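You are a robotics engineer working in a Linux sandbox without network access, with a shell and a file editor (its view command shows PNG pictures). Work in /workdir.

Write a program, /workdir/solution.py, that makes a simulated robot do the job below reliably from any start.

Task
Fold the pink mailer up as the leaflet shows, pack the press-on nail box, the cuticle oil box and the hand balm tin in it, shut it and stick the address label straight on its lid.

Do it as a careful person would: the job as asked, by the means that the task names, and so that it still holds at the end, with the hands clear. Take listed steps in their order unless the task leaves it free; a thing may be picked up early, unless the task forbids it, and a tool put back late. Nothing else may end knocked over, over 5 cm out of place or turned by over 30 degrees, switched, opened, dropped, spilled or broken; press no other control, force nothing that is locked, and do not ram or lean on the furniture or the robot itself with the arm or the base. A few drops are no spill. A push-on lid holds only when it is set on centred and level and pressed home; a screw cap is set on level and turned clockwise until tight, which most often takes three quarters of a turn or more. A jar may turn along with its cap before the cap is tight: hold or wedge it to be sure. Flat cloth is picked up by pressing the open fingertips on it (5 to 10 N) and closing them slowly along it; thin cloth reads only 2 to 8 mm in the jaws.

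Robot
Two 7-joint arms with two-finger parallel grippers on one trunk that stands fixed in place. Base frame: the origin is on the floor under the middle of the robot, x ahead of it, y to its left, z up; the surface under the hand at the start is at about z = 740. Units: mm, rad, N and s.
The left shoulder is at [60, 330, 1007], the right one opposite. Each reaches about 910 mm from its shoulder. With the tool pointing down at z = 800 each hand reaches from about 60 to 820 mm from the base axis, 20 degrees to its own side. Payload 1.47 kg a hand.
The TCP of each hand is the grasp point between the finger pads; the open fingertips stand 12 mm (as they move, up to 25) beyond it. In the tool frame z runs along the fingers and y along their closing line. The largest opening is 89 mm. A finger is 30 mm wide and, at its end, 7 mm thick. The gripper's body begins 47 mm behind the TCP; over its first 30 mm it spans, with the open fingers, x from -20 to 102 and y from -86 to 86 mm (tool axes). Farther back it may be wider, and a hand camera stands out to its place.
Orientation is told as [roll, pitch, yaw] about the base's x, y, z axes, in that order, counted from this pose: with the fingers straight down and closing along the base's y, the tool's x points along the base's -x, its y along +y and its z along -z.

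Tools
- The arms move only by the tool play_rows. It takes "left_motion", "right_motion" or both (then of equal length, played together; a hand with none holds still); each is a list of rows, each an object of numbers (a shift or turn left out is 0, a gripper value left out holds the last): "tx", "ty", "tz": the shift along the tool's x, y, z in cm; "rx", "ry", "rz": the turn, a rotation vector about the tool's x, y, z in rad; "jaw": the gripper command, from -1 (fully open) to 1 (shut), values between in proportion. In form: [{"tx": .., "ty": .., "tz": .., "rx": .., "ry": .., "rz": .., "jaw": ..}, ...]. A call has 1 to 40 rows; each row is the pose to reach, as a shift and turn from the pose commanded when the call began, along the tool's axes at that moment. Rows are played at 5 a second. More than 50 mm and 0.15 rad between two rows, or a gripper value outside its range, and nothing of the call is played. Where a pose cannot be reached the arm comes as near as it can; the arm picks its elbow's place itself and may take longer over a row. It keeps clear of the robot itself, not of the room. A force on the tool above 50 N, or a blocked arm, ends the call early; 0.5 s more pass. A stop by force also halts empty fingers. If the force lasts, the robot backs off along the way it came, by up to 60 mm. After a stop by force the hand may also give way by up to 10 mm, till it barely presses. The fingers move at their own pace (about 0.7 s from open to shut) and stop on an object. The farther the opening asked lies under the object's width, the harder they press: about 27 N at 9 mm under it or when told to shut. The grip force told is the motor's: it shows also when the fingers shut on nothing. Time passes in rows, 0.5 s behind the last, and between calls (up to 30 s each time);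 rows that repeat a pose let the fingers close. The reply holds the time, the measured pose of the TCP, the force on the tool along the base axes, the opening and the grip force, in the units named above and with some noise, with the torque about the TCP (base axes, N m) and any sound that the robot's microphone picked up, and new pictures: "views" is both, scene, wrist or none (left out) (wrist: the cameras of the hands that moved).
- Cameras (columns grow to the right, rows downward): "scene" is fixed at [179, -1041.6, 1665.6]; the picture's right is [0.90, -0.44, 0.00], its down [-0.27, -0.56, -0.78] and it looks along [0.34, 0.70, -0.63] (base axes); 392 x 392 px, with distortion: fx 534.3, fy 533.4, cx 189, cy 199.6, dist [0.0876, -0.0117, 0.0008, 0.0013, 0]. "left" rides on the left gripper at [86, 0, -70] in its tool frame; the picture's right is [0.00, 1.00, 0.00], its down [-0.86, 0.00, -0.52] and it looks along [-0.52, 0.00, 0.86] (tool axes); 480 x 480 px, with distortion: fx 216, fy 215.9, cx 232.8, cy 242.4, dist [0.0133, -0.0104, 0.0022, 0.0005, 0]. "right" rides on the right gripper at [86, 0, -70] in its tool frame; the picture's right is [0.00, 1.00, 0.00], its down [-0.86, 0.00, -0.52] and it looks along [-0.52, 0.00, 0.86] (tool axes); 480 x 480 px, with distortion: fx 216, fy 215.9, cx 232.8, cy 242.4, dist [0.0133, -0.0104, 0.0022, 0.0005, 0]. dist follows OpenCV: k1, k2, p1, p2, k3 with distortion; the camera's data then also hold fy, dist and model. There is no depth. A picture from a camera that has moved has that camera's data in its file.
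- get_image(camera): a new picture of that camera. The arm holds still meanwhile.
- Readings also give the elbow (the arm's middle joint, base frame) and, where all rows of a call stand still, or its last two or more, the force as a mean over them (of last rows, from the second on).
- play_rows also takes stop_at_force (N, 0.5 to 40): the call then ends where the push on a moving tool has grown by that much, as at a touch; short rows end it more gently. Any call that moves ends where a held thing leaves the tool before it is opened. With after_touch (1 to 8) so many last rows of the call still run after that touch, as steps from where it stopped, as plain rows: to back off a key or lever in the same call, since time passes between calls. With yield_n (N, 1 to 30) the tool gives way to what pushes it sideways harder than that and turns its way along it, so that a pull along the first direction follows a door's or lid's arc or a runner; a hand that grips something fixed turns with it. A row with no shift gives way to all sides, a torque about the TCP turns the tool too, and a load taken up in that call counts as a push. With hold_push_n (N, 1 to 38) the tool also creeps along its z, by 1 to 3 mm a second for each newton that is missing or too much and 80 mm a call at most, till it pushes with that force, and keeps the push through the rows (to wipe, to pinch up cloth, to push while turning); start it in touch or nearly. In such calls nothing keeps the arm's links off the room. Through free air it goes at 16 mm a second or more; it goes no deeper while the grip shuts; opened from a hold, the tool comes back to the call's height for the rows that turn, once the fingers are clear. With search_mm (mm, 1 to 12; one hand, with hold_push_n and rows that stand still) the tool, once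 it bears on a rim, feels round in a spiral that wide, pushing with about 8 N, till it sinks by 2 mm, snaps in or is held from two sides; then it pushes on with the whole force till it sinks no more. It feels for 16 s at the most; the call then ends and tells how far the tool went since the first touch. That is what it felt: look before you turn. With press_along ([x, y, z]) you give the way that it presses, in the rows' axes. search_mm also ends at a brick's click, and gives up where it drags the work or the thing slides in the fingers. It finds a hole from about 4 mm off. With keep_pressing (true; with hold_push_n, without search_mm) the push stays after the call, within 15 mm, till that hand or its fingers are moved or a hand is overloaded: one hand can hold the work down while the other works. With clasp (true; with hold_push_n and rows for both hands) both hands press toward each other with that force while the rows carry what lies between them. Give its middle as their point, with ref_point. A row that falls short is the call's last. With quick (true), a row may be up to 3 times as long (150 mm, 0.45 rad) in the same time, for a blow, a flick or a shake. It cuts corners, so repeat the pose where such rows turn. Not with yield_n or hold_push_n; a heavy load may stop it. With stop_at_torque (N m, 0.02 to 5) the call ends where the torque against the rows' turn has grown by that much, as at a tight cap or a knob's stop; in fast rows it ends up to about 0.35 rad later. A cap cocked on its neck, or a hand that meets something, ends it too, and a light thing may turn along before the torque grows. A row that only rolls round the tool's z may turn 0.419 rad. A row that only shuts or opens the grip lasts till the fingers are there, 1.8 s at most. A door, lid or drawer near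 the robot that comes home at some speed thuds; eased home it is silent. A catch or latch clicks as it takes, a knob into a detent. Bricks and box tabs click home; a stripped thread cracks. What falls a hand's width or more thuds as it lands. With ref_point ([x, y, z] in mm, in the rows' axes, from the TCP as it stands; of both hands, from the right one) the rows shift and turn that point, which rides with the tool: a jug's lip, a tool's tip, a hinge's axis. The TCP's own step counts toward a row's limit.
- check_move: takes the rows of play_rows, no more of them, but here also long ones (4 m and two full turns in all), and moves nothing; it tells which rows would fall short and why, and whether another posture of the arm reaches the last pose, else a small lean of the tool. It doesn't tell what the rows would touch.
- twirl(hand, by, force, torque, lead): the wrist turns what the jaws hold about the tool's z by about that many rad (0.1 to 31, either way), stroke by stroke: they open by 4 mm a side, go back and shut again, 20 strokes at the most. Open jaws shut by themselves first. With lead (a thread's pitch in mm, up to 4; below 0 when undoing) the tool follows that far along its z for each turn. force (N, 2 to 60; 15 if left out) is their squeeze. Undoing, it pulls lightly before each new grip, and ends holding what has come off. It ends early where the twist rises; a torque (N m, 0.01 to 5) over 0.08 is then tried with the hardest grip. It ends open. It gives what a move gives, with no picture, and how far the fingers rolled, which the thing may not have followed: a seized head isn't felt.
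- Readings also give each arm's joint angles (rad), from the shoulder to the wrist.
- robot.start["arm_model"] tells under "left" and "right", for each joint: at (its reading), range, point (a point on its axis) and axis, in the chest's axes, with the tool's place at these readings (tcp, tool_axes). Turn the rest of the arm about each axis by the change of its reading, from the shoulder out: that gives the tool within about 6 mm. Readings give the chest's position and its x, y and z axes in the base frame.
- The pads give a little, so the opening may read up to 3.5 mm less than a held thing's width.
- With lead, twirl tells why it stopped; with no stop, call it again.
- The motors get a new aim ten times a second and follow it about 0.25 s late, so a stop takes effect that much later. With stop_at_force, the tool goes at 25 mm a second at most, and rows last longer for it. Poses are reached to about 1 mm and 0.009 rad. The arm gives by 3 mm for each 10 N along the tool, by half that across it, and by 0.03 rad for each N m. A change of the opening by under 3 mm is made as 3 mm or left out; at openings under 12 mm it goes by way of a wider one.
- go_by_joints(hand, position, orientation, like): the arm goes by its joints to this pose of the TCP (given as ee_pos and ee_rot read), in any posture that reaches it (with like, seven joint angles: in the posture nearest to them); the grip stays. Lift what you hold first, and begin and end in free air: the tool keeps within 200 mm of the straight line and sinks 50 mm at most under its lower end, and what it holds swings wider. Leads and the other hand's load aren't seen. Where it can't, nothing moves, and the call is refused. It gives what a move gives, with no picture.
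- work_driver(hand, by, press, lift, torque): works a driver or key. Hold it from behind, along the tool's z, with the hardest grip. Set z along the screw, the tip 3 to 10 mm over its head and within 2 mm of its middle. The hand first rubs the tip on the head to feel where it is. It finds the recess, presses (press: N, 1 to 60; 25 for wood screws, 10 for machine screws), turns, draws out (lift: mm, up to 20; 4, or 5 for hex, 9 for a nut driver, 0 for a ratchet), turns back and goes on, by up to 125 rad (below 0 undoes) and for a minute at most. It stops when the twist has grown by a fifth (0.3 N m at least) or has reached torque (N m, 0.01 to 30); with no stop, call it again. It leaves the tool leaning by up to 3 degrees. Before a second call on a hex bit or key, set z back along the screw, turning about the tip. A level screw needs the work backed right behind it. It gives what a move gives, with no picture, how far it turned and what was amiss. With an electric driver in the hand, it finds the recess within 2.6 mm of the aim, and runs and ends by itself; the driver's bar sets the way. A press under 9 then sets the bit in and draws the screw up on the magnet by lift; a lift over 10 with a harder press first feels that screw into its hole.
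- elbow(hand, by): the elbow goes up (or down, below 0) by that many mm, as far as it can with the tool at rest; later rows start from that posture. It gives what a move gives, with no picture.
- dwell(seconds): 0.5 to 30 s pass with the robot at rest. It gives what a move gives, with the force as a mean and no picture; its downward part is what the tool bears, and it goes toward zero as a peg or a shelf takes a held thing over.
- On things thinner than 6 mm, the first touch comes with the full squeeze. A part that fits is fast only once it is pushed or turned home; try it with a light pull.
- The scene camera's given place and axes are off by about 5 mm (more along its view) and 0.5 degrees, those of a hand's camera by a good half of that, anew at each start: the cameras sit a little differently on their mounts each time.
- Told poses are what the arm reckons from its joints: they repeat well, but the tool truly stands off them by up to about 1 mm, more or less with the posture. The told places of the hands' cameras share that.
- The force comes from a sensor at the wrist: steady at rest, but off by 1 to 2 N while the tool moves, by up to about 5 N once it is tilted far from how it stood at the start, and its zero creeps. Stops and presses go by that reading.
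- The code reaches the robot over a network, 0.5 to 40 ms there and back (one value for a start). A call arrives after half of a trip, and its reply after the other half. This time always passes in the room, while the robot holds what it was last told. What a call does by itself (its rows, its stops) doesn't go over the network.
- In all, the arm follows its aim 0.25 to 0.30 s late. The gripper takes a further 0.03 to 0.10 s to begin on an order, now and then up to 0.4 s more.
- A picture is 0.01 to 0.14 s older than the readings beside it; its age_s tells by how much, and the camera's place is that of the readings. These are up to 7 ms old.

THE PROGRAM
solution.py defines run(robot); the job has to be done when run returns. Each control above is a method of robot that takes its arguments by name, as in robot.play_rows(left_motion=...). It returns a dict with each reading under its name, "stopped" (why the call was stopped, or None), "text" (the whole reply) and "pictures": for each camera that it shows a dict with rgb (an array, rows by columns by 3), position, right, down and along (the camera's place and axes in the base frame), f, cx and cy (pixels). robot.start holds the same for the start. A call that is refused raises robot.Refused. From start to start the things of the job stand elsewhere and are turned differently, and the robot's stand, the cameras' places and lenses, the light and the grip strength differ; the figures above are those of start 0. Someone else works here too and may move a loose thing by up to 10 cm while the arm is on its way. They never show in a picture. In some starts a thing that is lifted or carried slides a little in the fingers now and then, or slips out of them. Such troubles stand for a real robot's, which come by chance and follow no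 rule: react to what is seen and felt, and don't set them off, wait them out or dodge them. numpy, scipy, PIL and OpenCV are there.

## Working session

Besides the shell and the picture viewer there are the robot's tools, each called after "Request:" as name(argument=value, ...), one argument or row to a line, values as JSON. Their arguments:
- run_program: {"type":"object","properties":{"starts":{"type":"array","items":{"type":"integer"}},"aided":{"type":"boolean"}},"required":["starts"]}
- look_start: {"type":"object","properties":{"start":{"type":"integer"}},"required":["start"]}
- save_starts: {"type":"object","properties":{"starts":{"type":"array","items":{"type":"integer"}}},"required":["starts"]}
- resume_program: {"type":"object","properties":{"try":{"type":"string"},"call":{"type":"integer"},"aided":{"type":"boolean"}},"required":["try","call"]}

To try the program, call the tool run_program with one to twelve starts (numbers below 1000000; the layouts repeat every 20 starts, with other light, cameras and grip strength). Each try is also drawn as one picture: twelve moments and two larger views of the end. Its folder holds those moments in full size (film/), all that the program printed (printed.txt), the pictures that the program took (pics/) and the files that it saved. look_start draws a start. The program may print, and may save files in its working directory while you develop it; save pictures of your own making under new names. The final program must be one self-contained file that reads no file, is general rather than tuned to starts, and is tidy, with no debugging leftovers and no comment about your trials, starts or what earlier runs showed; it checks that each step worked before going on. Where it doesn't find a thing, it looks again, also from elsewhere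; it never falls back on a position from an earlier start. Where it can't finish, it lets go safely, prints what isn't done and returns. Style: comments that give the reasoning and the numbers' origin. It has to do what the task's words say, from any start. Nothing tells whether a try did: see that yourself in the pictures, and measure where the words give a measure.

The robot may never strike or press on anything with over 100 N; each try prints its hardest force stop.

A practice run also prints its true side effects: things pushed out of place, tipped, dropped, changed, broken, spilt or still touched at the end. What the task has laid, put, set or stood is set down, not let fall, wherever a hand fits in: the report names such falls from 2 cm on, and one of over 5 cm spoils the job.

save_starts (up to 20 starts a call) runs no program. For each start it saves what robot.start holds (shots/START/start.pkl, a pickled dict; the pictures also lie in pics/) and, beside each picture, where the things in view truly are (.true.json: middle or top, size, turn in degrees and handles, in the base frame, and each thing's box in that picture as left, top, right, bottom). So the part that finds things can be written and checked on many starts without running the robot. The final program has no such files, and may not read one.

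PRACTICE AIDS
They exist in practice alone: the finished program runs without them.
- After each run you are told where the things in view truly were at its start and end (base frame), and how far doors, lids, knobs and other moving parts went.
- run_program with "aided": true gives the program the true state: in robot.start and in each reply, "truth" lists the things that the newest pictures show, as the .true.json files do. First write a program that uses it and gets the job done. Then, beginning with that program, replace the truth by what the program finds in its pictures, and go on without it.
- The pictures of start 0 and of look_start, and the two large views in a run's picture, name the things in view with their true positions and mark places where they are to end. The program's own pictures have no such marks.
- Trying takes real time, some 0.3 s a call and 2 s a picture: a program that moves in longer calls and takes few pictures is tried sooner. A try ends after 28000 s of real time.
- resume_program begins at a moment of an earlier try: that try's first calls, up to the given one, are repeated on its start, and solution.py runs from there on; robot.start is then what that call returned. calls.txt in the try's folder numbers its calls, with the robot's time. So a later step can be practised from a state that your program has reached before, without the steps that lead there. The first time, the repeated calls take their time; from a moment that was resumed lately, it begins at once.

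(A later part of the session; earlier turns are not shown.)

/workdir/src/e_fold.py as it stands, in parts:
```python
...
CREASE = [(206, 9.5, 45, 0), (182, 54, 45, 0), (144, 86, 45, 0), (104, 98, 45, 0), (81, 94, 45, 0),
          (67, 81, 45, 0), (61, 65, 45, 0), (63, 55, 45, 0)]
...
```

```bash
cd /workdir
for s in 40 47; do echo "######## $s"; python3 lc.py 071_$s "==== STEP 5" 40 | sed -E 's/ q\[[^]]*\]//g; s/ hand=.*//; s/ t=[0-9.]+ +/ /' | grep -v "inspect/" | grep -A9 "push=38" | cut -c1-250; done; for s in 41 44 45 46 49 56; do echo "## $s"; python3 lc.py 071_$s "==== STEP 5" 40 | sed -E 's/ q\[[^]]*\]//g; s/ t=[0-9.]+ +/ /' | grep -A1 "push=38\|l29" | grep -v "^--" | grep -o "^#[0-9]* [a-z_]*\| T .*" | tr '\n' ' ' | cut -c1-330; echo; done
```

```text
######## 40
#107 square_walls:1020 r17 push=38  |l[393 -39 797] F[3 0 -3] w3.1/18 |r[457 -171 768] F[-2 -1 29] w3.1/18 T BW=70 FW=91 RBE=91 RFE=91 (452 -77 742 -89 1)
#108 ease:284 r1   |l[392 -40 798] F[0 0 -3] w3.1/17 |r[454 -172 768] F[1 1 10] w3.1/17 T (450 -79 743 -90 1)
#109 let_go:856/grip l4   |l[392 -39 799] F[0 0 0] w24.8/0 T (450 -79 741 -90 0)
#110 let_go:857 l2   |l[392 -16 865] F[0 0 0] w24.8/0
FIT pink mailer agree 393 like 0.99 [0.99, 1.0] x=449.1 y=-79.1 yaw=-89.7 back=78.2 lid=-6.1 front=88.0 ERR [-0.9 -0.1  0.3]
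#116 roll_side:1049/fly l7   |l[432 201 847] F[0 0 0] w0.0/16
#117 roll_side:1053 l5r5   |l[432 144 766] F[0 1 0] w0.0/16 T LIW=6 LOW=11 LWT=6 (450 -79 742 -90 0)
#118 roll_side:1055 l29   |l[433 114 835] F[0 0 0] w0.0/17 T LIW=36 LOW=47 LWT=26 (449 -80 741 -90 0)
#119 roll_side:1059 l25   |l[434 -3 794] F[0 -11 19] w56.1/15 T LBE=89 LFE=90 LIW=105 LOW=89 LWT=23 (449 -79 741 -90 0)
#120 roll_side:1063 l13   T LIW=106 RBE=90 RFE=90 (449 -77 741 -90 0)
######## 47
#108 square_walls:1020 r17 push=38  |l[359 -24 798] F[3 -1 -3] w3.2/26 |r[419 -158 768] F[-5 -4 30] w3.2/26 T BW=92 FW=91 RBE=91 RFE=91 (417 -64 742 -89 0)
#109 ease:284 r1   |l[358 -25 798] F[0 0 -1] w3.2/25 |r[418 -160 768] F[1 0 7] w2.9/25 T RBE=90 RFE=90 (417 -65 742 -90 0)
#110 let_go:856/grip l4   |l[359 -24 798] F[0 0 0] w25.0/0 T (417 -65 741 -90 0)
#111 let_go:857 l2   |l[358 0 865] F[0 0 0] w25.0/0
FIT pink mailer agree 471 like 0.99 [0.99, 0.99] x=415.8 y=-64.3 yaw=-89.7 back=91.2 lid=2.4 front=87.9 ERR [-1.2  0.7  0.3]
#117 roll_side:1049/fly l7   |l[399 215 846] F[0 0 0] w0.0/23 T (417 -65 741 -90 0)
#118 roll_side:1053 l5r5   |l[399 159 766] F[0 0 -1] w0.0/23 |r[418 -160 768] F[-1 -1 10] w3.2/25 T LIW=8 LOW=7 LWT=9 (416 -65 743 -90 1)
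#119 roll_side:1055 l29  !! stopped in row 15 (left hand): the force on the tool passed its limit at 50 N (the readings are from after the stop) |l[407 44 850] F[-1 7 -4] w0.6/1 |r[422 -172 770] F[1 -7 4] w7.7/28 T LBE=89 LFE=89 LIW=-13 LLW=2 LOW=81 
TROUBLE a move was stopped: stopped in row 15 (left hand): the force on the tool passed its limit at 50 N (the readings are from after the stop); the commanded pose is now the measured one
#122 clear_hands:693/grip l4   |l[408 45 852] F[0 10 -2] w21.8/0 |r[422 -174 769] F[1 -11 3] w9.0/27 T LOW=80 RFE=95 ROW=12 (421 -81 762 -90 12)
## 41
#107 square_walls  T BW=90 FW=91 RBE=91 RFE=91 (498 -118 742 -89 0) #108 ease  T BW=89 (497 -119 742 -89 0) #118 roll_side  T LOW=47 LWT=49 RBE=90 (496 -119 741 -89 0) #119 roll_side  T LBE=90 LFE=90 LIW=55 LOW=90 LWT=99 

## 44
#107 square_walls  T BW=91 FW=90 RBE=90 RFE=90 (448 -93 743 -89 1) #108 ease  T (446 -94 743 -90 1) #118 roll_side  T BW=90 LOW=46 LWT=49 RBE=90 RFE=90 (445 -95 741 -90 0) #119 roll_side  T LBE=90 LFE=90 LIW=61 LOW=89 LWT=98 

## 45
#106 square_walls  T BW=92 FW=91 RBE=91 RFE=91 (446 -36 742 -89 0) #107 ease  T BW=91 FW=90 RBE=90 RFE=90 (445 -37 742 -90 0) #117 roll_side  T BW=91 LIW=2 LOW=46 LWT=49 RBE=92 RFE=92 (446 -42 741 -90 0) #118 roll_side  T FW=90 LBE=90 LFE=90 LIW=62 LOW=89 LWT=98 RBE=91 RFE=91 (446 -41 741 -90 0) 

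## 46
#107 square_walls  T BW=91 FW=89 RBE=90 RFE=90 (447 -47 743 -89 1) #108 ease  T BW=90 (446 -49 743 -90 1) #118 roll_side  T BW=90 LOW=47 LWT=50 RBE=92 RFE=92 (445 -52 741 -89 0) #119 roll_side  T FW=88 LBE=90 LFE=89 LIW=61 LOW=89 LWT=98 

## 49
#107 square_walls  T BW=88 FW=90 RBE=91 RFE=91 (453 -102 742 -89 0) #108 ease  T (451 -103 742 -90 0) #118 roll_side  T LOW=47 LWT=49 (451 -104 741 -90 0) #119 roll_side  T LBE=89 LFE=90 LIW=59 LOW=89 LWT=98 

## 56
#107 square_walls  T BW=90 FW=90 RBE=91 RFE=91 (396 -23 742 -89 1) #108 ease  T (396 -24 743 -90 1) #118 roll_side  T LOW=47 LWT=49 (395 -26 741 -90 0) #119 roll_side  T LBE=90 LFE=90 LIW=54 LOW=90 LWT=99 
```

```bash
cd /workdir && ls && wc -l src/*.py
```

```text
cam.py
crop.py
dev.py
dry.py
dry.sh
drysum.py
dv.py
edges.json
edges.py
exp.py
geo.py
jm.py
kin.py
lc.py
lg.sh
lib0.py
m_exp.py
m_exp_full.py
m_fw.py
m_label_exp.py
m_survey.py
mk.py
mont.py
ov.py
pic.py
pics
pr.sh
runs
shots
side2d.py
solution.py
src
start0
sub_helpers.py
truth.py
v
x_cal.py
zoom.py
  284 src/a_base.py
  210 src/b_vision.py
   93 src/c_models.py
  162 src/d_bench.py
  355 src/e_fold.py
  141 src/f_pack.py
  148 src/g_shut.py
  125 src/h_label.py
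   39 src/y_main.py
   79 src/z_dev.py
 1636 total
```

```bash
cd /workdir && cat src/a_base.py src/y_main.py
```

```text
import re
from contextlib import suppress
from typing import NamedTuple, Optional

import cv2
import numpy as np
from scipy.spatial.transform import Rotation

X, Y, Z = np.eye(3)
LEFT, RIGHT = -1, 1                      # a side is also the sign of u on that side of the mailer
NAME = {LEFT: "left", RIGHT: "right"}


class Trouble(Exception):
    """A step did not work and there is no way left to mend it."""


class Slipped(Trouble):
    """What was being carried has left the fingers."""

    def __init__(self):
        super().__init__("the thing in the hand slipped out")


# ---------------------------------------------------------------- geometry

def vec(*parts):
    return np.array(parts, float)


def unit(v):
    return np.asarray(v, float) / np.linalg.norm(v)


def cos_sin(deg):
    return np.cos(np.radians(deg)), np.sin(np.radians(deg))


def rot(axis, deg):
    return cv2.Rodrigues(unit(axis) * np.radians(deg))[0]


def rotvec(R):
    return Rotation.from_matrix(R).as_rotvec()


def aim(along, camera_side):
    """Tool axes with the fingers pointing `along` and the camera towards `camera_side`."""
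    z = unit(along)
    x = unit(camera_side - z * (z @ camera_side))
    return np.c_[x, np.cross(z, x), z]


DOWN = aim(-Z, -X)                       # the orientation that the robot calls [0, 0, 0]
OPEN = 89.0
WRIST = 247.0                            # from the TCP back to the wrist
REACH = 340.0, 680.0                     # from the shoulder to the wrist, with a margin to both ends


def upright(side, yaw):
    """Fingers down, with the camera towards the robot (0), the other hand (90) or outwards (270)."""
    return rot(Z, -side * yaw) @ DOWN


def tip_length(gap):
    """How far the fingertips stand beyond the TCP: they swing on 58.8 mm links, 25 at the most."""
    return 25.0 - 58.8 + np.sqrt(58.8 ** 2 - (gap / 2 - 8) ** 2)


class Pose(NamedTuple):
    """A pose of the TCP and the opening to ask for (None leaves the fingers alone)."""
    p: np.ndarray
    R: np.ndarray
    gap: Optional[float] = None

    def shifted(self, by):
        return self._replace(p=self.p + by)

    def raised(self, mm):
        return self.shifted(Z * mm)

    def backed(self, mm):
        return self.shifted(-self.R[:, 2] * mm)

    def opened(self, gap):
        return self._replace(gap=gap)

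    def turned(self, axis, point, deg):
        R = rot(axis, deg)
        return Pose(point + R @ (self.p - point), R @ self.R, self.gap)


def tips_at(point, R, gap):
    """The pose that puts the middle between the fingertips at `point`."""
    return Pose(np.asarray(point, float) - R[:, 2] * tip_length(gap), R, gap)


class Frame:
    """A level frame: origin and turn about the vertical. Calling it maps a pose to the base."""

    def __init__(self, origin, yaw):
        self.origin, self.yaw, self.R = np.asarray(origin, float), float(yaw), rot(Z, yaw)

    def __call__(self, pose):
        return Pose(self.origin + self.R @ pose.p, self.R @ pose.R, pose.gap)

    def local(self, pose):
        return Pose(self.R.T @ (pose.p - self.origin), self.R.T @ pose.R, pose.gap)

    def point(self, *uvw):
        return self.origin + self.R @ vec(*uvw)

    def way(self, *uvw):
        return self.R @ vec(*uvw)


def between(keys, steps):
    """The rows of `keys` with `steps` equal steps from each to the next, without the first."""
    keys = np.array(keys, float)
    return [a + (b - a) * (i + 1) / steps for a, b in zip(keys, keys[1:]) for i in range(steps)]


# ---------------------------------------------------------------- the arms

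class Arms:
    """Both arms, driven by absolute poses. Paths and goals are dicts keyed by side."""

    ROW_MM, ROW_RAD = 48.0, 0.145        # just inside what play_rows allows between two rows

    def __init__(self, robot):
        self.robot, self.reply, self.heard, self.carrying = robot, robot.start, "", None
        self.at = {side: self.measured(side) for side in NAME}
        chest, axes = vec(*robot.start["chest position"]), np.array(robot.start["chest axes"])
        self.shoulder = {side: chest + robot.start["arm_model"][NAME[side]]["point"][1] @ axes for side in NAME}

    def reading(self, side, what):
        return np.array(self.reply[f"{NAME[side]}_{what}"], float)

    def measured(self, side):
        R = Rotation.from_euler("xyz", self.reading(side, "ee_rot")).as_matrix() @ DOWN
        return Pose(self.reading(side, "ee_pos"), R)

    def gap(self, side):
        return float(self.reading(side, "grip_width"))

    def take(self, reply):
        self.reply = reply
        self.heard += " ".join(line for line in reply["text"].split("\n") if "heard" in line)

    def rows(self, side, poses):
        start, rows = self.at[side], []
        for pose in poses:
            numbers = np.r_[start.R.T @ (pose.p - start.p) / 10, rotvec(start.R.T @ pose.R)]
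            rows.append(dict(zip(("tx", "ty", "tz", "rx", "ry", "rz"), map(float, numbers))))
            if pose.gap is not None:
                rows[-1]["jaw"] = float(np.clip(1 - 2 * pose.gap / OPEN, -1, 1))
        return rows

    def subdivided(self, paths, mm, rad):
        out = {side: [self.at[side]] for side in paths}
        for goals in zip(*paths.values()):
            legs = [(out[side], out[side][-1], goal, rotvec(out[side][-1].R.T @ goal.R))
                    for side, goal in zip(paths, goals)]
            n = max(max(np.linalg.norm(b.p - a.p) / mm, np.linalg.norm(turn) / rad, 1)
                    for _, a, b, turn in legs)
            n = int(np.ceil(n))
            for path, a, b, turn in legs:
                path += [Pose(a.p + (b.p - a.p) * t, a.R @ cv2.Rodrigues(turn * t)[0], b.gap)
                         for t in np.arange(1, n + 1) / n]
        return {side: path[1:] for side, path in out.items()}

    def play(self, paths, step=ROW_MM, **options):
        """Follow the paths. Returns True if a touch (stop_at_force) ended them early."""
        paths = self.subdivided(paths, step, self.ROW_RAD)
        while paths:
            part = {side: path[:40] for side, path in paths.items()}
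            motions = {f"{NAME[side]}_motion": self.rows(side, path) for side, path in part.items()}
            self.take(self.robot.play_rows(**motions, **options))
            stopped, text = self.reply["stopped"], self.reply["text"]
            short = re.search(r"row (\d+): [^)]*short by ([\d.]+) mm", text)
            for side, path in part.items():
                lost = stopped or short or "hold_push_n" in options
                self.at[side] = self.measured(side) if lost else path[-1].opened(None)
            for side in NAME:
                # A hand that gave way or crept has a new aim; once it is free, that is where it is.
                free = np.linalg.norm(self.reading(side, "force")) < 3
                if free and np.linalg.norm(self.measured(side).p - self.at[side].p) > 2.5:
                    self.at[side] = self.measured(side)
            done = 40
            if stopped and "held thing left" in stopped and self.carrying:
                raise Slipped()
            elif stopped and "held thing left" in stopped:
                # Card that springs off a finger also counts as a thing leaving the hand.
                done = int(re.search(r"stopped in row (\d+)", text).group(1)) - 1
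            elif stopped and "stop_at_force" in options:
                return True
            elif stopped:
                raise Trouble(f"a move was stopped: {stopped}")
            elif short and float(short.group(2)) > 15:
                raise Trouble("a pose was out of reach")
            elif short:
                done = int(short.group(1))               # a row that falls short ends the call
            paths = {side: path[done:] for side, path in paths.items() if path[done:]}
            paths = paths and self.subdivided(paths, self.ROW_MM, self.ROW_RAD)
        return False

    def move(self, side, *poses, **options):
        return self.play({side: poses}, **options)

    def grip(self, side, gap, rows=5):
        """Work the fingers in place and tell the opening at which they end."""
        self.move(side, *[self.at[side].opened(gap)] * rows)
        return self.gap(side)

    @staticmethod
    def lean_and_yaw(R, near):
        """Split an orientation into a lean from the vertical and the yaw nearest to `near`."""
        axis = np.cross(-Z, R[:, 2])
        lean = axis / max(np.linalg.norm(axis), 1e-9) * np.arctan2(np.linalg.norm(axis), -R[2, 2])
        level = cv2.Rodrigues(-lean)[0] @ R @ DOWN.T
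        return lean, near + (np.degrees(np.arctan2(level[1, 0], level[0, 0])) - near + 180) % 360 - 180

    def fly(self, goals):
        """Go straight through free air, turning the way round that keeps the wrist off its stop.
        The last joint is at its middle with the camera pointing away from the shoulder, which over
        the table is a yaw of about 150 degrees for the left hand and -150 for the right."""
        ends = {}
        for side, goal in goals.items():
            ends[side] = (self.at[side], *self.lean_and_yaw(self.at[side].R, -side * self.yaw(side)),
                          goal, *self.lean_and_yaw(goal.R, -side * 150))
        n = max(max(np.linalg.norm(b.p - a.p) / 45, 1,
                    np.hypot(np.linalg.norm(lean1 - lean0), np.radians(yaw1 - yaw0)) / 0.135)
                for a, lean0, yaw0, b, lean1, yaw1 in ends.values())
        n = int(np.ceil(n))
        self.play({side: [Pose(a.p + (b.p - a.p) * t,
                               cv2.Rodrigues(lean0 + (lean1 - lean0) * t)[0]
                               @ rot(Z, yaw0 + (yaw1 - yaw0) * t) @ DOWN, b.gap)
                          for t in np.arange(1, n + 1) / n]
                   for side, (a, lean0, yaw0, b, lean1, yaw1) in ends.items()})

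    def yaw(self, side):
        """The hand's yaw, counted as in `upright`."""
        wrist = np.degrees(self.reading(side, "joint angles")[6])
        return -side * self.lean_and_yaw(self.at[side].R, -side * (150 + wrist))[1]

    def in_order(self, side, spread):
        """Rows drag the upper arm round, in the end against its stops. The elbow belongs over the line
        to the hand, or `spread` 35 degrees outwards, which the wrist needs to lean out with its camera
        towards the robot."""
        angles = np.degrees(self.reading(side, "joint angles"))
        return abs(angles[2] - 90 * spread) < 30 and (angles[1] > 25 or not spread)

    def turn(self, side, yaw, spread=False):
        """Turn the upright hand in free air, and put the arm in order."""
        p = self.at[side].p
        inwards = side * np.degrees(np.arctan2(*(p - self.shoulder[side])[1::-1]))
        like = vec(inwards, 0, 0, np.degrees(self.reading(side, "joint angles")[3]), 0, 65, inwards + yaw - 180)
        like += spread * vec(-90, 35, 95, 0, -35, 7, 15)
        if not self.in_order(side, spread) or abs(self.yaw(side) - yaw) > 90:
            with suppress(self.robot.Refused):
                self.take(self.robot.go_by_joints(hand=NAME[side], position=p.tolist(), like=np.radians(like).tolist(),
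                                                  orientation=[0.0, 0.0, float(np.radians(-side * yaw))]))
                self.at[side] = self.measured(side) if self.reply["stopped"] else Pose(p, upright(side, yaw))
        if abs(self.yaw(side) - yaw) > 1:
            self.fly({side: Pose(p, upright(side, yaw))})

    def eased(self, side, pose):
        """The pose, leant about its fingertips if the arm would be stretched or folded up."""
        to_wrist = pose.backed(WRIST).p - self.shoulder[side]
        excess = np.linalg.norm(to_wrist) - np.clip(np.linalg.norm(to_wrist), *REACH)
        return pose.turned(np.cross(to_wrist, Z), pose.backed(-tip_length(pose.gap)).p,
                           max(np.degrees(excess / WRIST), -14))

    def press(self, side, newtons, keep=False):
        """Creep straight down until the hand pushes with that force."""
        along = [float(c) for c in self.at[side].R.T @ -Z]
        self.take(self.robot.play_rows(**{f"{NAME[side]}_motion": [{}] * 6}, hold_push_n=newtons,
                                       press_along=along, keep_pressing=keep))
        self.at[side] = self.measured(side)

    def ease(self, side):
        """Give way until the load is gone: the arm yields 0.3 mm/N along the tool, half that across."""
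        R = self.at[side].R
        self.move(side, self.at[side].shifted(R @ (R.T @ self.reading(side, "force") * (0.15, 0.15, 0.3))))


# ---------------------------------------------------------------- the job

# Each step, and how many steps to go back if it goes wrong: a lid that won't go in points to flaps
# that aren't folded enough.
STEPS = [("find the things", Bench.survey, 0),
         ("raise the front wall", raise_front_wall, 0),
         ("raise the back wall", crease_back_wall, 0),
         ("fold the left ears in", fold_left_ears, 0),
         ("fold the right ears in", fold_right_ears, 0),
         ("roll the left side wall", roll_left_side, 0),
         ("roll the right side wall", roll_right_side, 0),
         ("set the tray in place", place_tray, 0),
         ("pack the goods", pack_goods, 0),
         ("fold the lid's flaps", crease_lid, 0),
         ("shut the lid", shut_lid, 1),
         ("lay the label on", lay_label, 0),
         ("press the label down", rub_label, 0)]


def run(robot):
    bench, number, failures = Bench(robot), 0, [0] * len(STEPS)
    unsure = False
    while number < len(STEPS) and max(failures) < 3:
        name, step, back = STEPS[number]
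        try:
            if unsure:
                bench.see_afresh()
            step(bench)
            number, unsure = number + 1, False
        except (Trouble, robot.Refused) as trouble:
            print(f"Could not {name}: {trouble}.")
            failures[number] += 1
            bench.clear_hands()
            number, unsure = number - back * (not unsure), number > 0
    bench.clear_hands()
    if number < len(STEPS):
        print(f"Not done: {', '.join(name for name, _, _ in STEPS[number:])}.")
```

```bash
cd /workdir && cat src/b_vision.py src/c_models.py
```

```text
# ---------------------------------------------------------------- seeing
# Everything is found the same way. A model is a dict of numbers that a `shape` turns into flat
# faces, with their corners counter-clockwise as seen from outside. It is laid over the hand cameras'
# pictures: first coarsely by its colour, then to a fraction of a pixel by its outline on the table.

class Colour(NamedTuple):
    """A range of hue in degrees with the least saturation; no hue at all stands for white."""
    low: Optional[float] = None
    high: Optional[float] = None
    saturation: float = 0.0


WOOD, WHITE = Colour(18, 37, 0.3), Colour()
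PINK, PURPLE = Colour(-18, 17, 0.16), Colour(-110, -35, 0.22)
YELLOW, TEAL = Colour(36, 60, 0.52), Colour(135, 200, 0.2)


class View:
    """One picture of a hand camera. `mount` is that camera's shift (mm) and turn (degrees) from
    its told place, in its own axes; all views of one camera share the array."""

    def __init__(self, picture, mount):
        self.camera, self.mount = picture, mount
        self.position = np.asarray(picture["position"], float)
        self.axes = np.array([picture["right"], picture["down"], picture["along"]], float)
        self.rgb = cv2.GaussianBlur(np.asarray(picture["rgb"], np.float32), (0, 0), 0.7)
        self.rgb[int(picture["cy"] + 0.69 * picture["f"]):] = 1     # the gripper's own white body
        r, g, b = self.rgb.transpose(2, 0, 1)
        self.chroma = r - (g + b) / 2 + 0.866j * (g - b)
        self.hue = np.degrees(np.angle(self.chroma))
        self.value = self.rgb.max(2)
        self.saturation = 1 - self.rgb.min(2) / np.maximum(self.value, 1)

    def mask(self, colour):
        if colour.low is None:
            return (self.saturation < 0.24) & (self.value > 0.62 * np.percentile(self.value, 99.5))
        return (((self.hue - colour.low) % 360 < colour.high - colour.low)
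                & (self.saturation > colour.saturation) & (self.value > 50))

    def votes(self, colour):
        """1 on the colour, -1 on the table, 0 on whatever may hide either."""
        return np.where(self.mask(colour), 1.0, -1.0 * self.mask(WOOD))

    def contrast(self, colour, region):
        """A picture that is low on the thing and high beside it. For a coloured thing it is the
        part of each pixel's colour across the thing's own hue: zero on the thing, on its grey cut
        edges and under glare, whatever the light."""
        if colour.low is None:
            return -self.rgb[..., 2]
        own = np.angle(self.chroma[region].sum())
        return (self.chroma * np.exp(-1j * own)).imag * np.sign(np.sin(np.radians(28) - own))

    def project(self, points):
        q = (points - self.position) @ self.axes.T
        q = q @ cv2.Rodrigues(np.radians(self.mount[3:]))[0].T + self.mount[:3]
        x, y = (q[:, :2] / np.maximum(q[:, 2:], 15)).T
        k1, k2, p1, p2, k3 = self.camera["dist"]
        r2 = np.minimum(x * x + y * y, 2.5)              # the lens formula holds only in the picture
        radial = 1 + r2 * (k1 + r2 * (k2 + r2 * k3))
        xc, yc = np.clip(x, -1.3, 1.3), np.clip(y, -1.3, 1.3)
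        xd = x * radial + 2 * p1 * xc * yc + p2 * (r2 + 2 * xc * xc)
        yd = y * radial + 2 * p2 * xc * yc + p1 * (r2 + 2 * yc * yc)
        f = self.camera["f"]
        return np.c_[f * xd + self.camera["cx"], self.camera.get("fy", f) * yd + self.camera["cy"]]

    def on_plane(self, image, centre, height, half, cell):
        """`image` as it lies on a level plane: rows along x, columns along y, 0 where unseen."""
        steps = np.arange(-half, half + 1) * cell
        x, y = np.meshgrid(centre[0] + steps, centre[1] + steps, indexing="ij")
        points = np.c_[x.ravel(), y.ravel(), np.full(x.size, height)]
        return sample(image, self.project(points).reshape(*x.shape, 2))

    def sees(self, face):
        return np.cross(face, np.roll(face, -1, 0)).sum(0) @ (self.position - face[0]) > 0

    def silhouette(self, faces):
        mask = np.zeros(self.value.shape, np.uint8)
        for face in filter(self.sees, faces):
            cv2.fillPoly(mask, [np.round(self.project(face) * 16).astype(np.int32)], 1, shift=4)
        return mask


def sample(image, pixels):
    pixels = pixels.astype(np.float32)
    return cv2.remap(image.astype(np.float32), pixels[..., 0], pixels[..., 1], cv2.INTER_LINEAR)


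def search(views, shape, model, colour, height, span, yaws, cell=3.0):
    """Slide and turn the model over the plane at `height`. Returns the best model and its score:
    1 if the colour fills its silhouette and there is none around it."""
    centre, best = (model["x"], model["y"]), (-1.0, model)
    corners = np.vstack(shape(model))
    own = int((np.hypot(*(corners[:, :2] - centre).T).max() + 25) / cell)
    half = own + int(span / cell)
    votes = np.array([view.on_plane(view.votes(colour), centre, height, half, cell) for view in views])
    seen = votes.sum(0) / np.maximum(np.abs(votes).sum(0), len(views) ** 0.5)
    eye = views[0].position
    for yaw in yaws:
        inside = np.zeros((2 * own + 1, 2 * own + 1), np.uint8)
        for face in shape({**model, "yaw": yaw}):
            flat = eye + (face - eye) * ((height - eye[2]) / np.minimum(face[:, 2:] - eye[2], -20))
            cv2.fillPoly(inside, [np.round((flat[:, :2] - centre) / cell + own)[:, ::-1].astype(np.int32)], 1)
        ring = cv2.dilate(inside, np.ones((9, 9), np.uint8)) - inside
        weights = (inside / inside.sum() - ring / ring.sum()).astype(np.float32) / 2
        _, score, _, (j, i) = cv2.minMaxLoc(cv2.matchTemplate(seen, weights, cv2.TM_CCORR))
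        if score > best[0]:
            best = score, {**model, "yaw": yaw, "x": centre[0] + (i + own - half) * cell,
                           "y": centre[1] + (j + own - half) * cell}
    return best[1], best[0]


def edge_points(faces, spacing):
    """Points along all edges, as a matrix that makes them from the corners, and one for the edges."""
    rows, first = [], 0
    for face in faces:
        for i, length in enumerate(np.linalg.norm(np.roll(face, -1, 0) - face, axis=1)):
            n = int(length / spacing + 0.7)
            rows += [(first + i, first + (i + 1) % len(face), (k + 0.5) / n) for k in range(n)]
        first += len(face)
    a, b, t = np.array(rows).T
    start, end = np.eye(first)[a.astype(int)], np.eye(first)[b.astype(int)]
    return start + (end - start) * t[:, None], end - start


def find_outline(view, faces, mix, edges, colour, reach):
    """Look up to `reach` pixels to both sides of the model's outline for the true one. Returns which
    edge points have a match, the outward normals and the matches in the picture."""
    corners = np.vstack(faces)
    points = mix @ corners
    pixels = view.project(points)
    along = view.project(points + 0.01 * edges @ corners) - pixels
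    normals = along[:, ::-1] * (1, -1) / np.maximum(np.linalg.norm(along, axis=1), 1e-9)[:, None]
    silhouette, own = view.silhouette(faces), view.mask(colour)
    cover = sample(silhouette, pixels[:, None] + vec(-1.8, 1.8)[:, None] * normals[:, None])
    normals *= np.where(cover[:, :1] > cover[:, 1:], 1, -1)
    in_sight = mix @ np.repeat([view.sees(face) for face in faces], [len(face) for face in faces]) > 0.5
    in_sight &= (pixels.min(1) > reach + 5) & (pixels.max(1) < len(own) - reach - 5)
    chosen = np.flatnonzero(in_sight & (np.abs(cover[:, 0] - cover[:, 1]) > 0.8))
    if not len(chosen) or not (own & (silhouette > 0)).any():
        return chosen[:0], normals[:0], pixels[:0]
    steps = np.arange(-reach - 6, reach + 6.1, 0.5)
    lines = pixels[chosen, None] + steps[:, None] * normals[chosen, None]
    level = sample(view.contrast(colour, own & (silhouette > 0)), lines)
    inner = sample(own, lines) > 0.5
    outer = sample(~own if colour.low is None else view.mask(WOOD) & ~own, lines) > 0.5

    def beside(a, by):
        return a[:, 12 + by:len(steps) - 12 + by]

    # An edge has the thing within 6 pixels on one side and the table on the other. The fingers and
    # the other hand are neither, so what they hide drops out.
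    rise = (beside(level, 2) - beside(level, -2)) * (beside(outer, 5) & beside(outer, 8)
                                                     & (beside(inner, -5) | beside(inner, -11)))
    peak = rise.argmax(1)
    near = np.take_along_axis(np.gradient(level, axis=1), peak[:, None] + np.arange(8, 17), 1)
    near = np.maximum(near - 0.25 * near.max(1, keepdims=True), 0) + 1e-9
    offset = steps[peak + 12] + near @ np.arange(-4, 5) / near.sum(1) / 2
    found = rise.max(1) > 3
    chosen = chosen[found]
    return chosen, normals[chosen], pixels[chosen] + offset[found, None] * normals[chosen]


def fit(views, shape, model, free, colour, mounts=(), spacing=6.0, reaches=(10, 6, 3, 2, 2)):
    """Fit the numbers named in `free` (name: how far off it may be), and the given camera mounts,
    to the outline. Returns the model and the length of outline, in mm a view, that agrees with it."""
    names = list(free)
    spread = np.r_[list(free.values()), [2, 2, 4, 0.3, 0.3, 0.3] * len(mounts)]
    prior = np.r_[[model[name] for name in names], np.zeros(6 * len(mounts))]
    x = np.concatenate([prior[:len(names)], *mounts])

    def applied(x):
        for mount, values in zip(mounts, x[len(names):].reshape(-1, 6)):
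            mount[:] = values
        return {**model, **dict(zip(names, x))}

    def misses(x):
        corners = np.vstack(shape(applied(x)))
        return np.concatenate([((view.project(mix[chosen] @ corners) - pixels) * normals).sum(1)
                               for view, (chosen, normals, pixels) in zip(views, matches)])

    mix, edges = edge_points(shape(model), spacing)
    for reach in reaches:
        faces = shape(applied(x))
        matches = [find_outline(view, faces, mix, edges, colour, reach) for view in views]
        miss = misses(x)
        slopes = np.array([(misses(x + 0.01 * row) - miss) / 0.01 for row in np.eye(len(x))]).T
        step = np.zeros(len(x))
        for scale in np.linspace(reach, 0.2 * reach + 0.2, 6):
            # Neighbouring points share their errors, so each counts as if 2 pixels uncertain.
            weights = 0.25 / (1 + ((miss + slopes @ step) / scale) ** 2)
            step = -np.linalg.solve(slopes.T * weights @ slopes + np.diag(spread ** -2.0),
                                    slopes.T @ (weights * miss) + (x - prior) / spread ** 2)
        x = x + step
    agreeing = (np.abs(misses(x)) < 1.0).sum()
    return applied(x), agreeing * spacing / len(views)


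def likeness(views, faces, colour):
    """How well a silhouette and the patch of that colour under it agree: 1 at best. Walls in deep
    shade take on the table's colour, so only wood in the light counts against it."""
    both = either = 0
    for view in views:
        silhouette, own, wood = view.silhouette(faces) > 0, view.mask(colour), view.mask(WOOD)
        _, patches = cv2.connectedComponents(own.astype(np.uint8))
        own = np.isin(patches, patches[silhouette & own])
        lit = wood & (view.value > 0.75 * np.median(np.append(view.value[wood], 0)))
        both, either = both + (own & silhouette).sum(), either + (own | silhouette & lit).sum()
    return both / max(either, 1)


# ---------------------------------------------------------------- the things
# The mailer's frame: origin on the table under the middle of its floor, u to the right, v towards
# the lid, w up. Sizes are those of the flat blank; creases turn about the middle of the card.

CARD = 2.6
MID = CARD / 2
WALL_V, BACK_V, LID_V = 59.0, 118.0, 232.0       # creases: front and back wall, lid, tuck flap
EAR_U, WING_U = 94.8, 87.5                       # creases of the ears and of the lid's wings
OUTER_U, TOP_U, INNER_U = 98.2, 157.4, 164.0     # the three creases of a double side wall
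FRONT, BACK = -1, 1                              # the sign of v at that end

EAR = [(EAR_U, 61.2), (147, 61.2), (150, 64), (150, 100.3), (124.5, 113.9), (EAR_U, 116.3)]
WING = [(WING_U, 120), (100, 124), (114, 134), (126.3, 149), (137, 168), (137, 208.7), (WING_U, 226)]
FLAP = [(82.6, LID_V), (82.6, 268), (77, 278.5), (66, 285.5)]
INNER = [(INNER_U, 56.2), (221.3, 53.7), (221.3, 41), (224, 39), (224, 21), (221.3, 19)]
FLAT = {"front": 0.0, "back": 0.0, "lid": 0.0, "flap": 0.0,
        **{(part, side): 0.0 for part in ("front ear", "back ear", "outer", "top", "inner", "wing")
           for side in NAME}}


def frame_of(model):
    return Frame((model["x"], model["y"], model["z"]), model["yaw"])


def mailer_shape(model):
    """Both faces of every panel, for a model with the mailer's place and its creases' angles. The
    cut edges are left out: they show the brown flutes and pass for the table."""
    faces = []

    def panel(parent, axis, through, deg, outline):
        R, point = rot(axis, deg), vec(*through, MID)
        placed = parent[0] @ R, parent[0] @ (point - R @ point) + parent[1]
        turn = int(np.sign(cv2.contourArea(np.float32(outline), oriented=True)))
        for w, corners in ((0, outline[::-turn]), (CARD, outline[::turn])):
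            faces.append(np.c_[corners, np.full(len(corners), w)] @ placed[0].T + placed[1])
        return placed

    def strip(u0, u1, v0, v1):
        return np.array([(u0, v0), (u1, v0), (u1, v1), (u0, v1)], float)

    frame = frame_of(model)
    floor = panel((frame.R, frame.origin), Z, (0, 0), 0, strip(-OUTER_U, OUTER_U, -WALL_V, WALL_V))
    front = panel(floor, -X, (0, -WALL_V), model["front"], strip(-EAR_U, EAR_U, -BACK_V, -WALL_V))
    back = panel(floor, X, (0, WALL_V), model["back"], strip(-EAR_U, EAR_U, WALL_V, BACK_V))
    lid = panel(back, X, (0, BACK_V), model["lid"], strip(-WING_U, WING_U, BACK_V, LID_V))
    panel(lid, X, (0, LID_V), model["flap"], np.r_[FLAP, FLAP[::-1] * vec(-1, 1)])
    for s in NAME:
        up, mirror = -s * Y, vec(s, 1)
        outer = panel(floor, up, (s * OUTER_U, 0), model["outer", s], strip(OUTER_U, TOP_U, -60.3, 60.3) * mirror)
        top = panel(outer, up, (s * TOP_U, 0), model["top", s], strip(TOP_U, INNER_U, -56.2, 56.2) * mirror)
        panel(top, up, (s * INNER_U, 0), model["inner", s], np.r_[INNER, INNER[::-1] * vec(1, -1)] * mirror)
        panel(front, up, (s * EAR_U, 0), model["front ear", s], EAR * vec(s, -1))
        panel(back, up, (s * EAR_U, 0), model["back ear", s], EAR * mirror)
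        panel(lid, up, (s * WING_U, 0), model["wing", s], WING * mirror)
    return faces


class Block(NamedTuple):
    """A thing that is an upright prism of one colour; its long side is its u axis."""
    name: str
    colour: Colour
    length: float
    width: float
    height: float
    round: bool = False

    def outline(self):
        if self.round:
            return np.c_[cos_sin(np.arange(0, 360, 18))] * self.width / 2
        return vec((1, 1), (-1, 1), (-1, -1), (1, -1)) * (self.length / 2, self.width / 2)

    def shape(self, model):
        frame = frame_of(model)
        foot = self.outline() @ frame.R[:, :2].T + frame.origin
        top = foot + Z * self.height
        sides = [vec(foot[i - 1], foot[i], top[i], top[i - 1]) for i in range(len(foot))]
        return [top] + (sides if self.height else [])

    def border(self, model):
        """Points all round its top."""
        top = self.shape(model)[0]
        return edge_points([top], 5)[0] @ top


NAILS = Block("press-on nail box", PURPLE, 85, 52, 17)
OIL = Block("cuticle oil box", YELLOW, 80, 26, 20)
TIN = Block("hand balm tin", TEAL, 50, 50, 18, round=True)
GOODS = NAILS, OIL, TIN
LABEL = Block("address label", WHITE, 96, 64, 0)
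FEEDER = Block("label feeder", None, 120, 118, 75)
FEEDER_BEHIND = 51.0                             # from the label's middle to the feeder's
```

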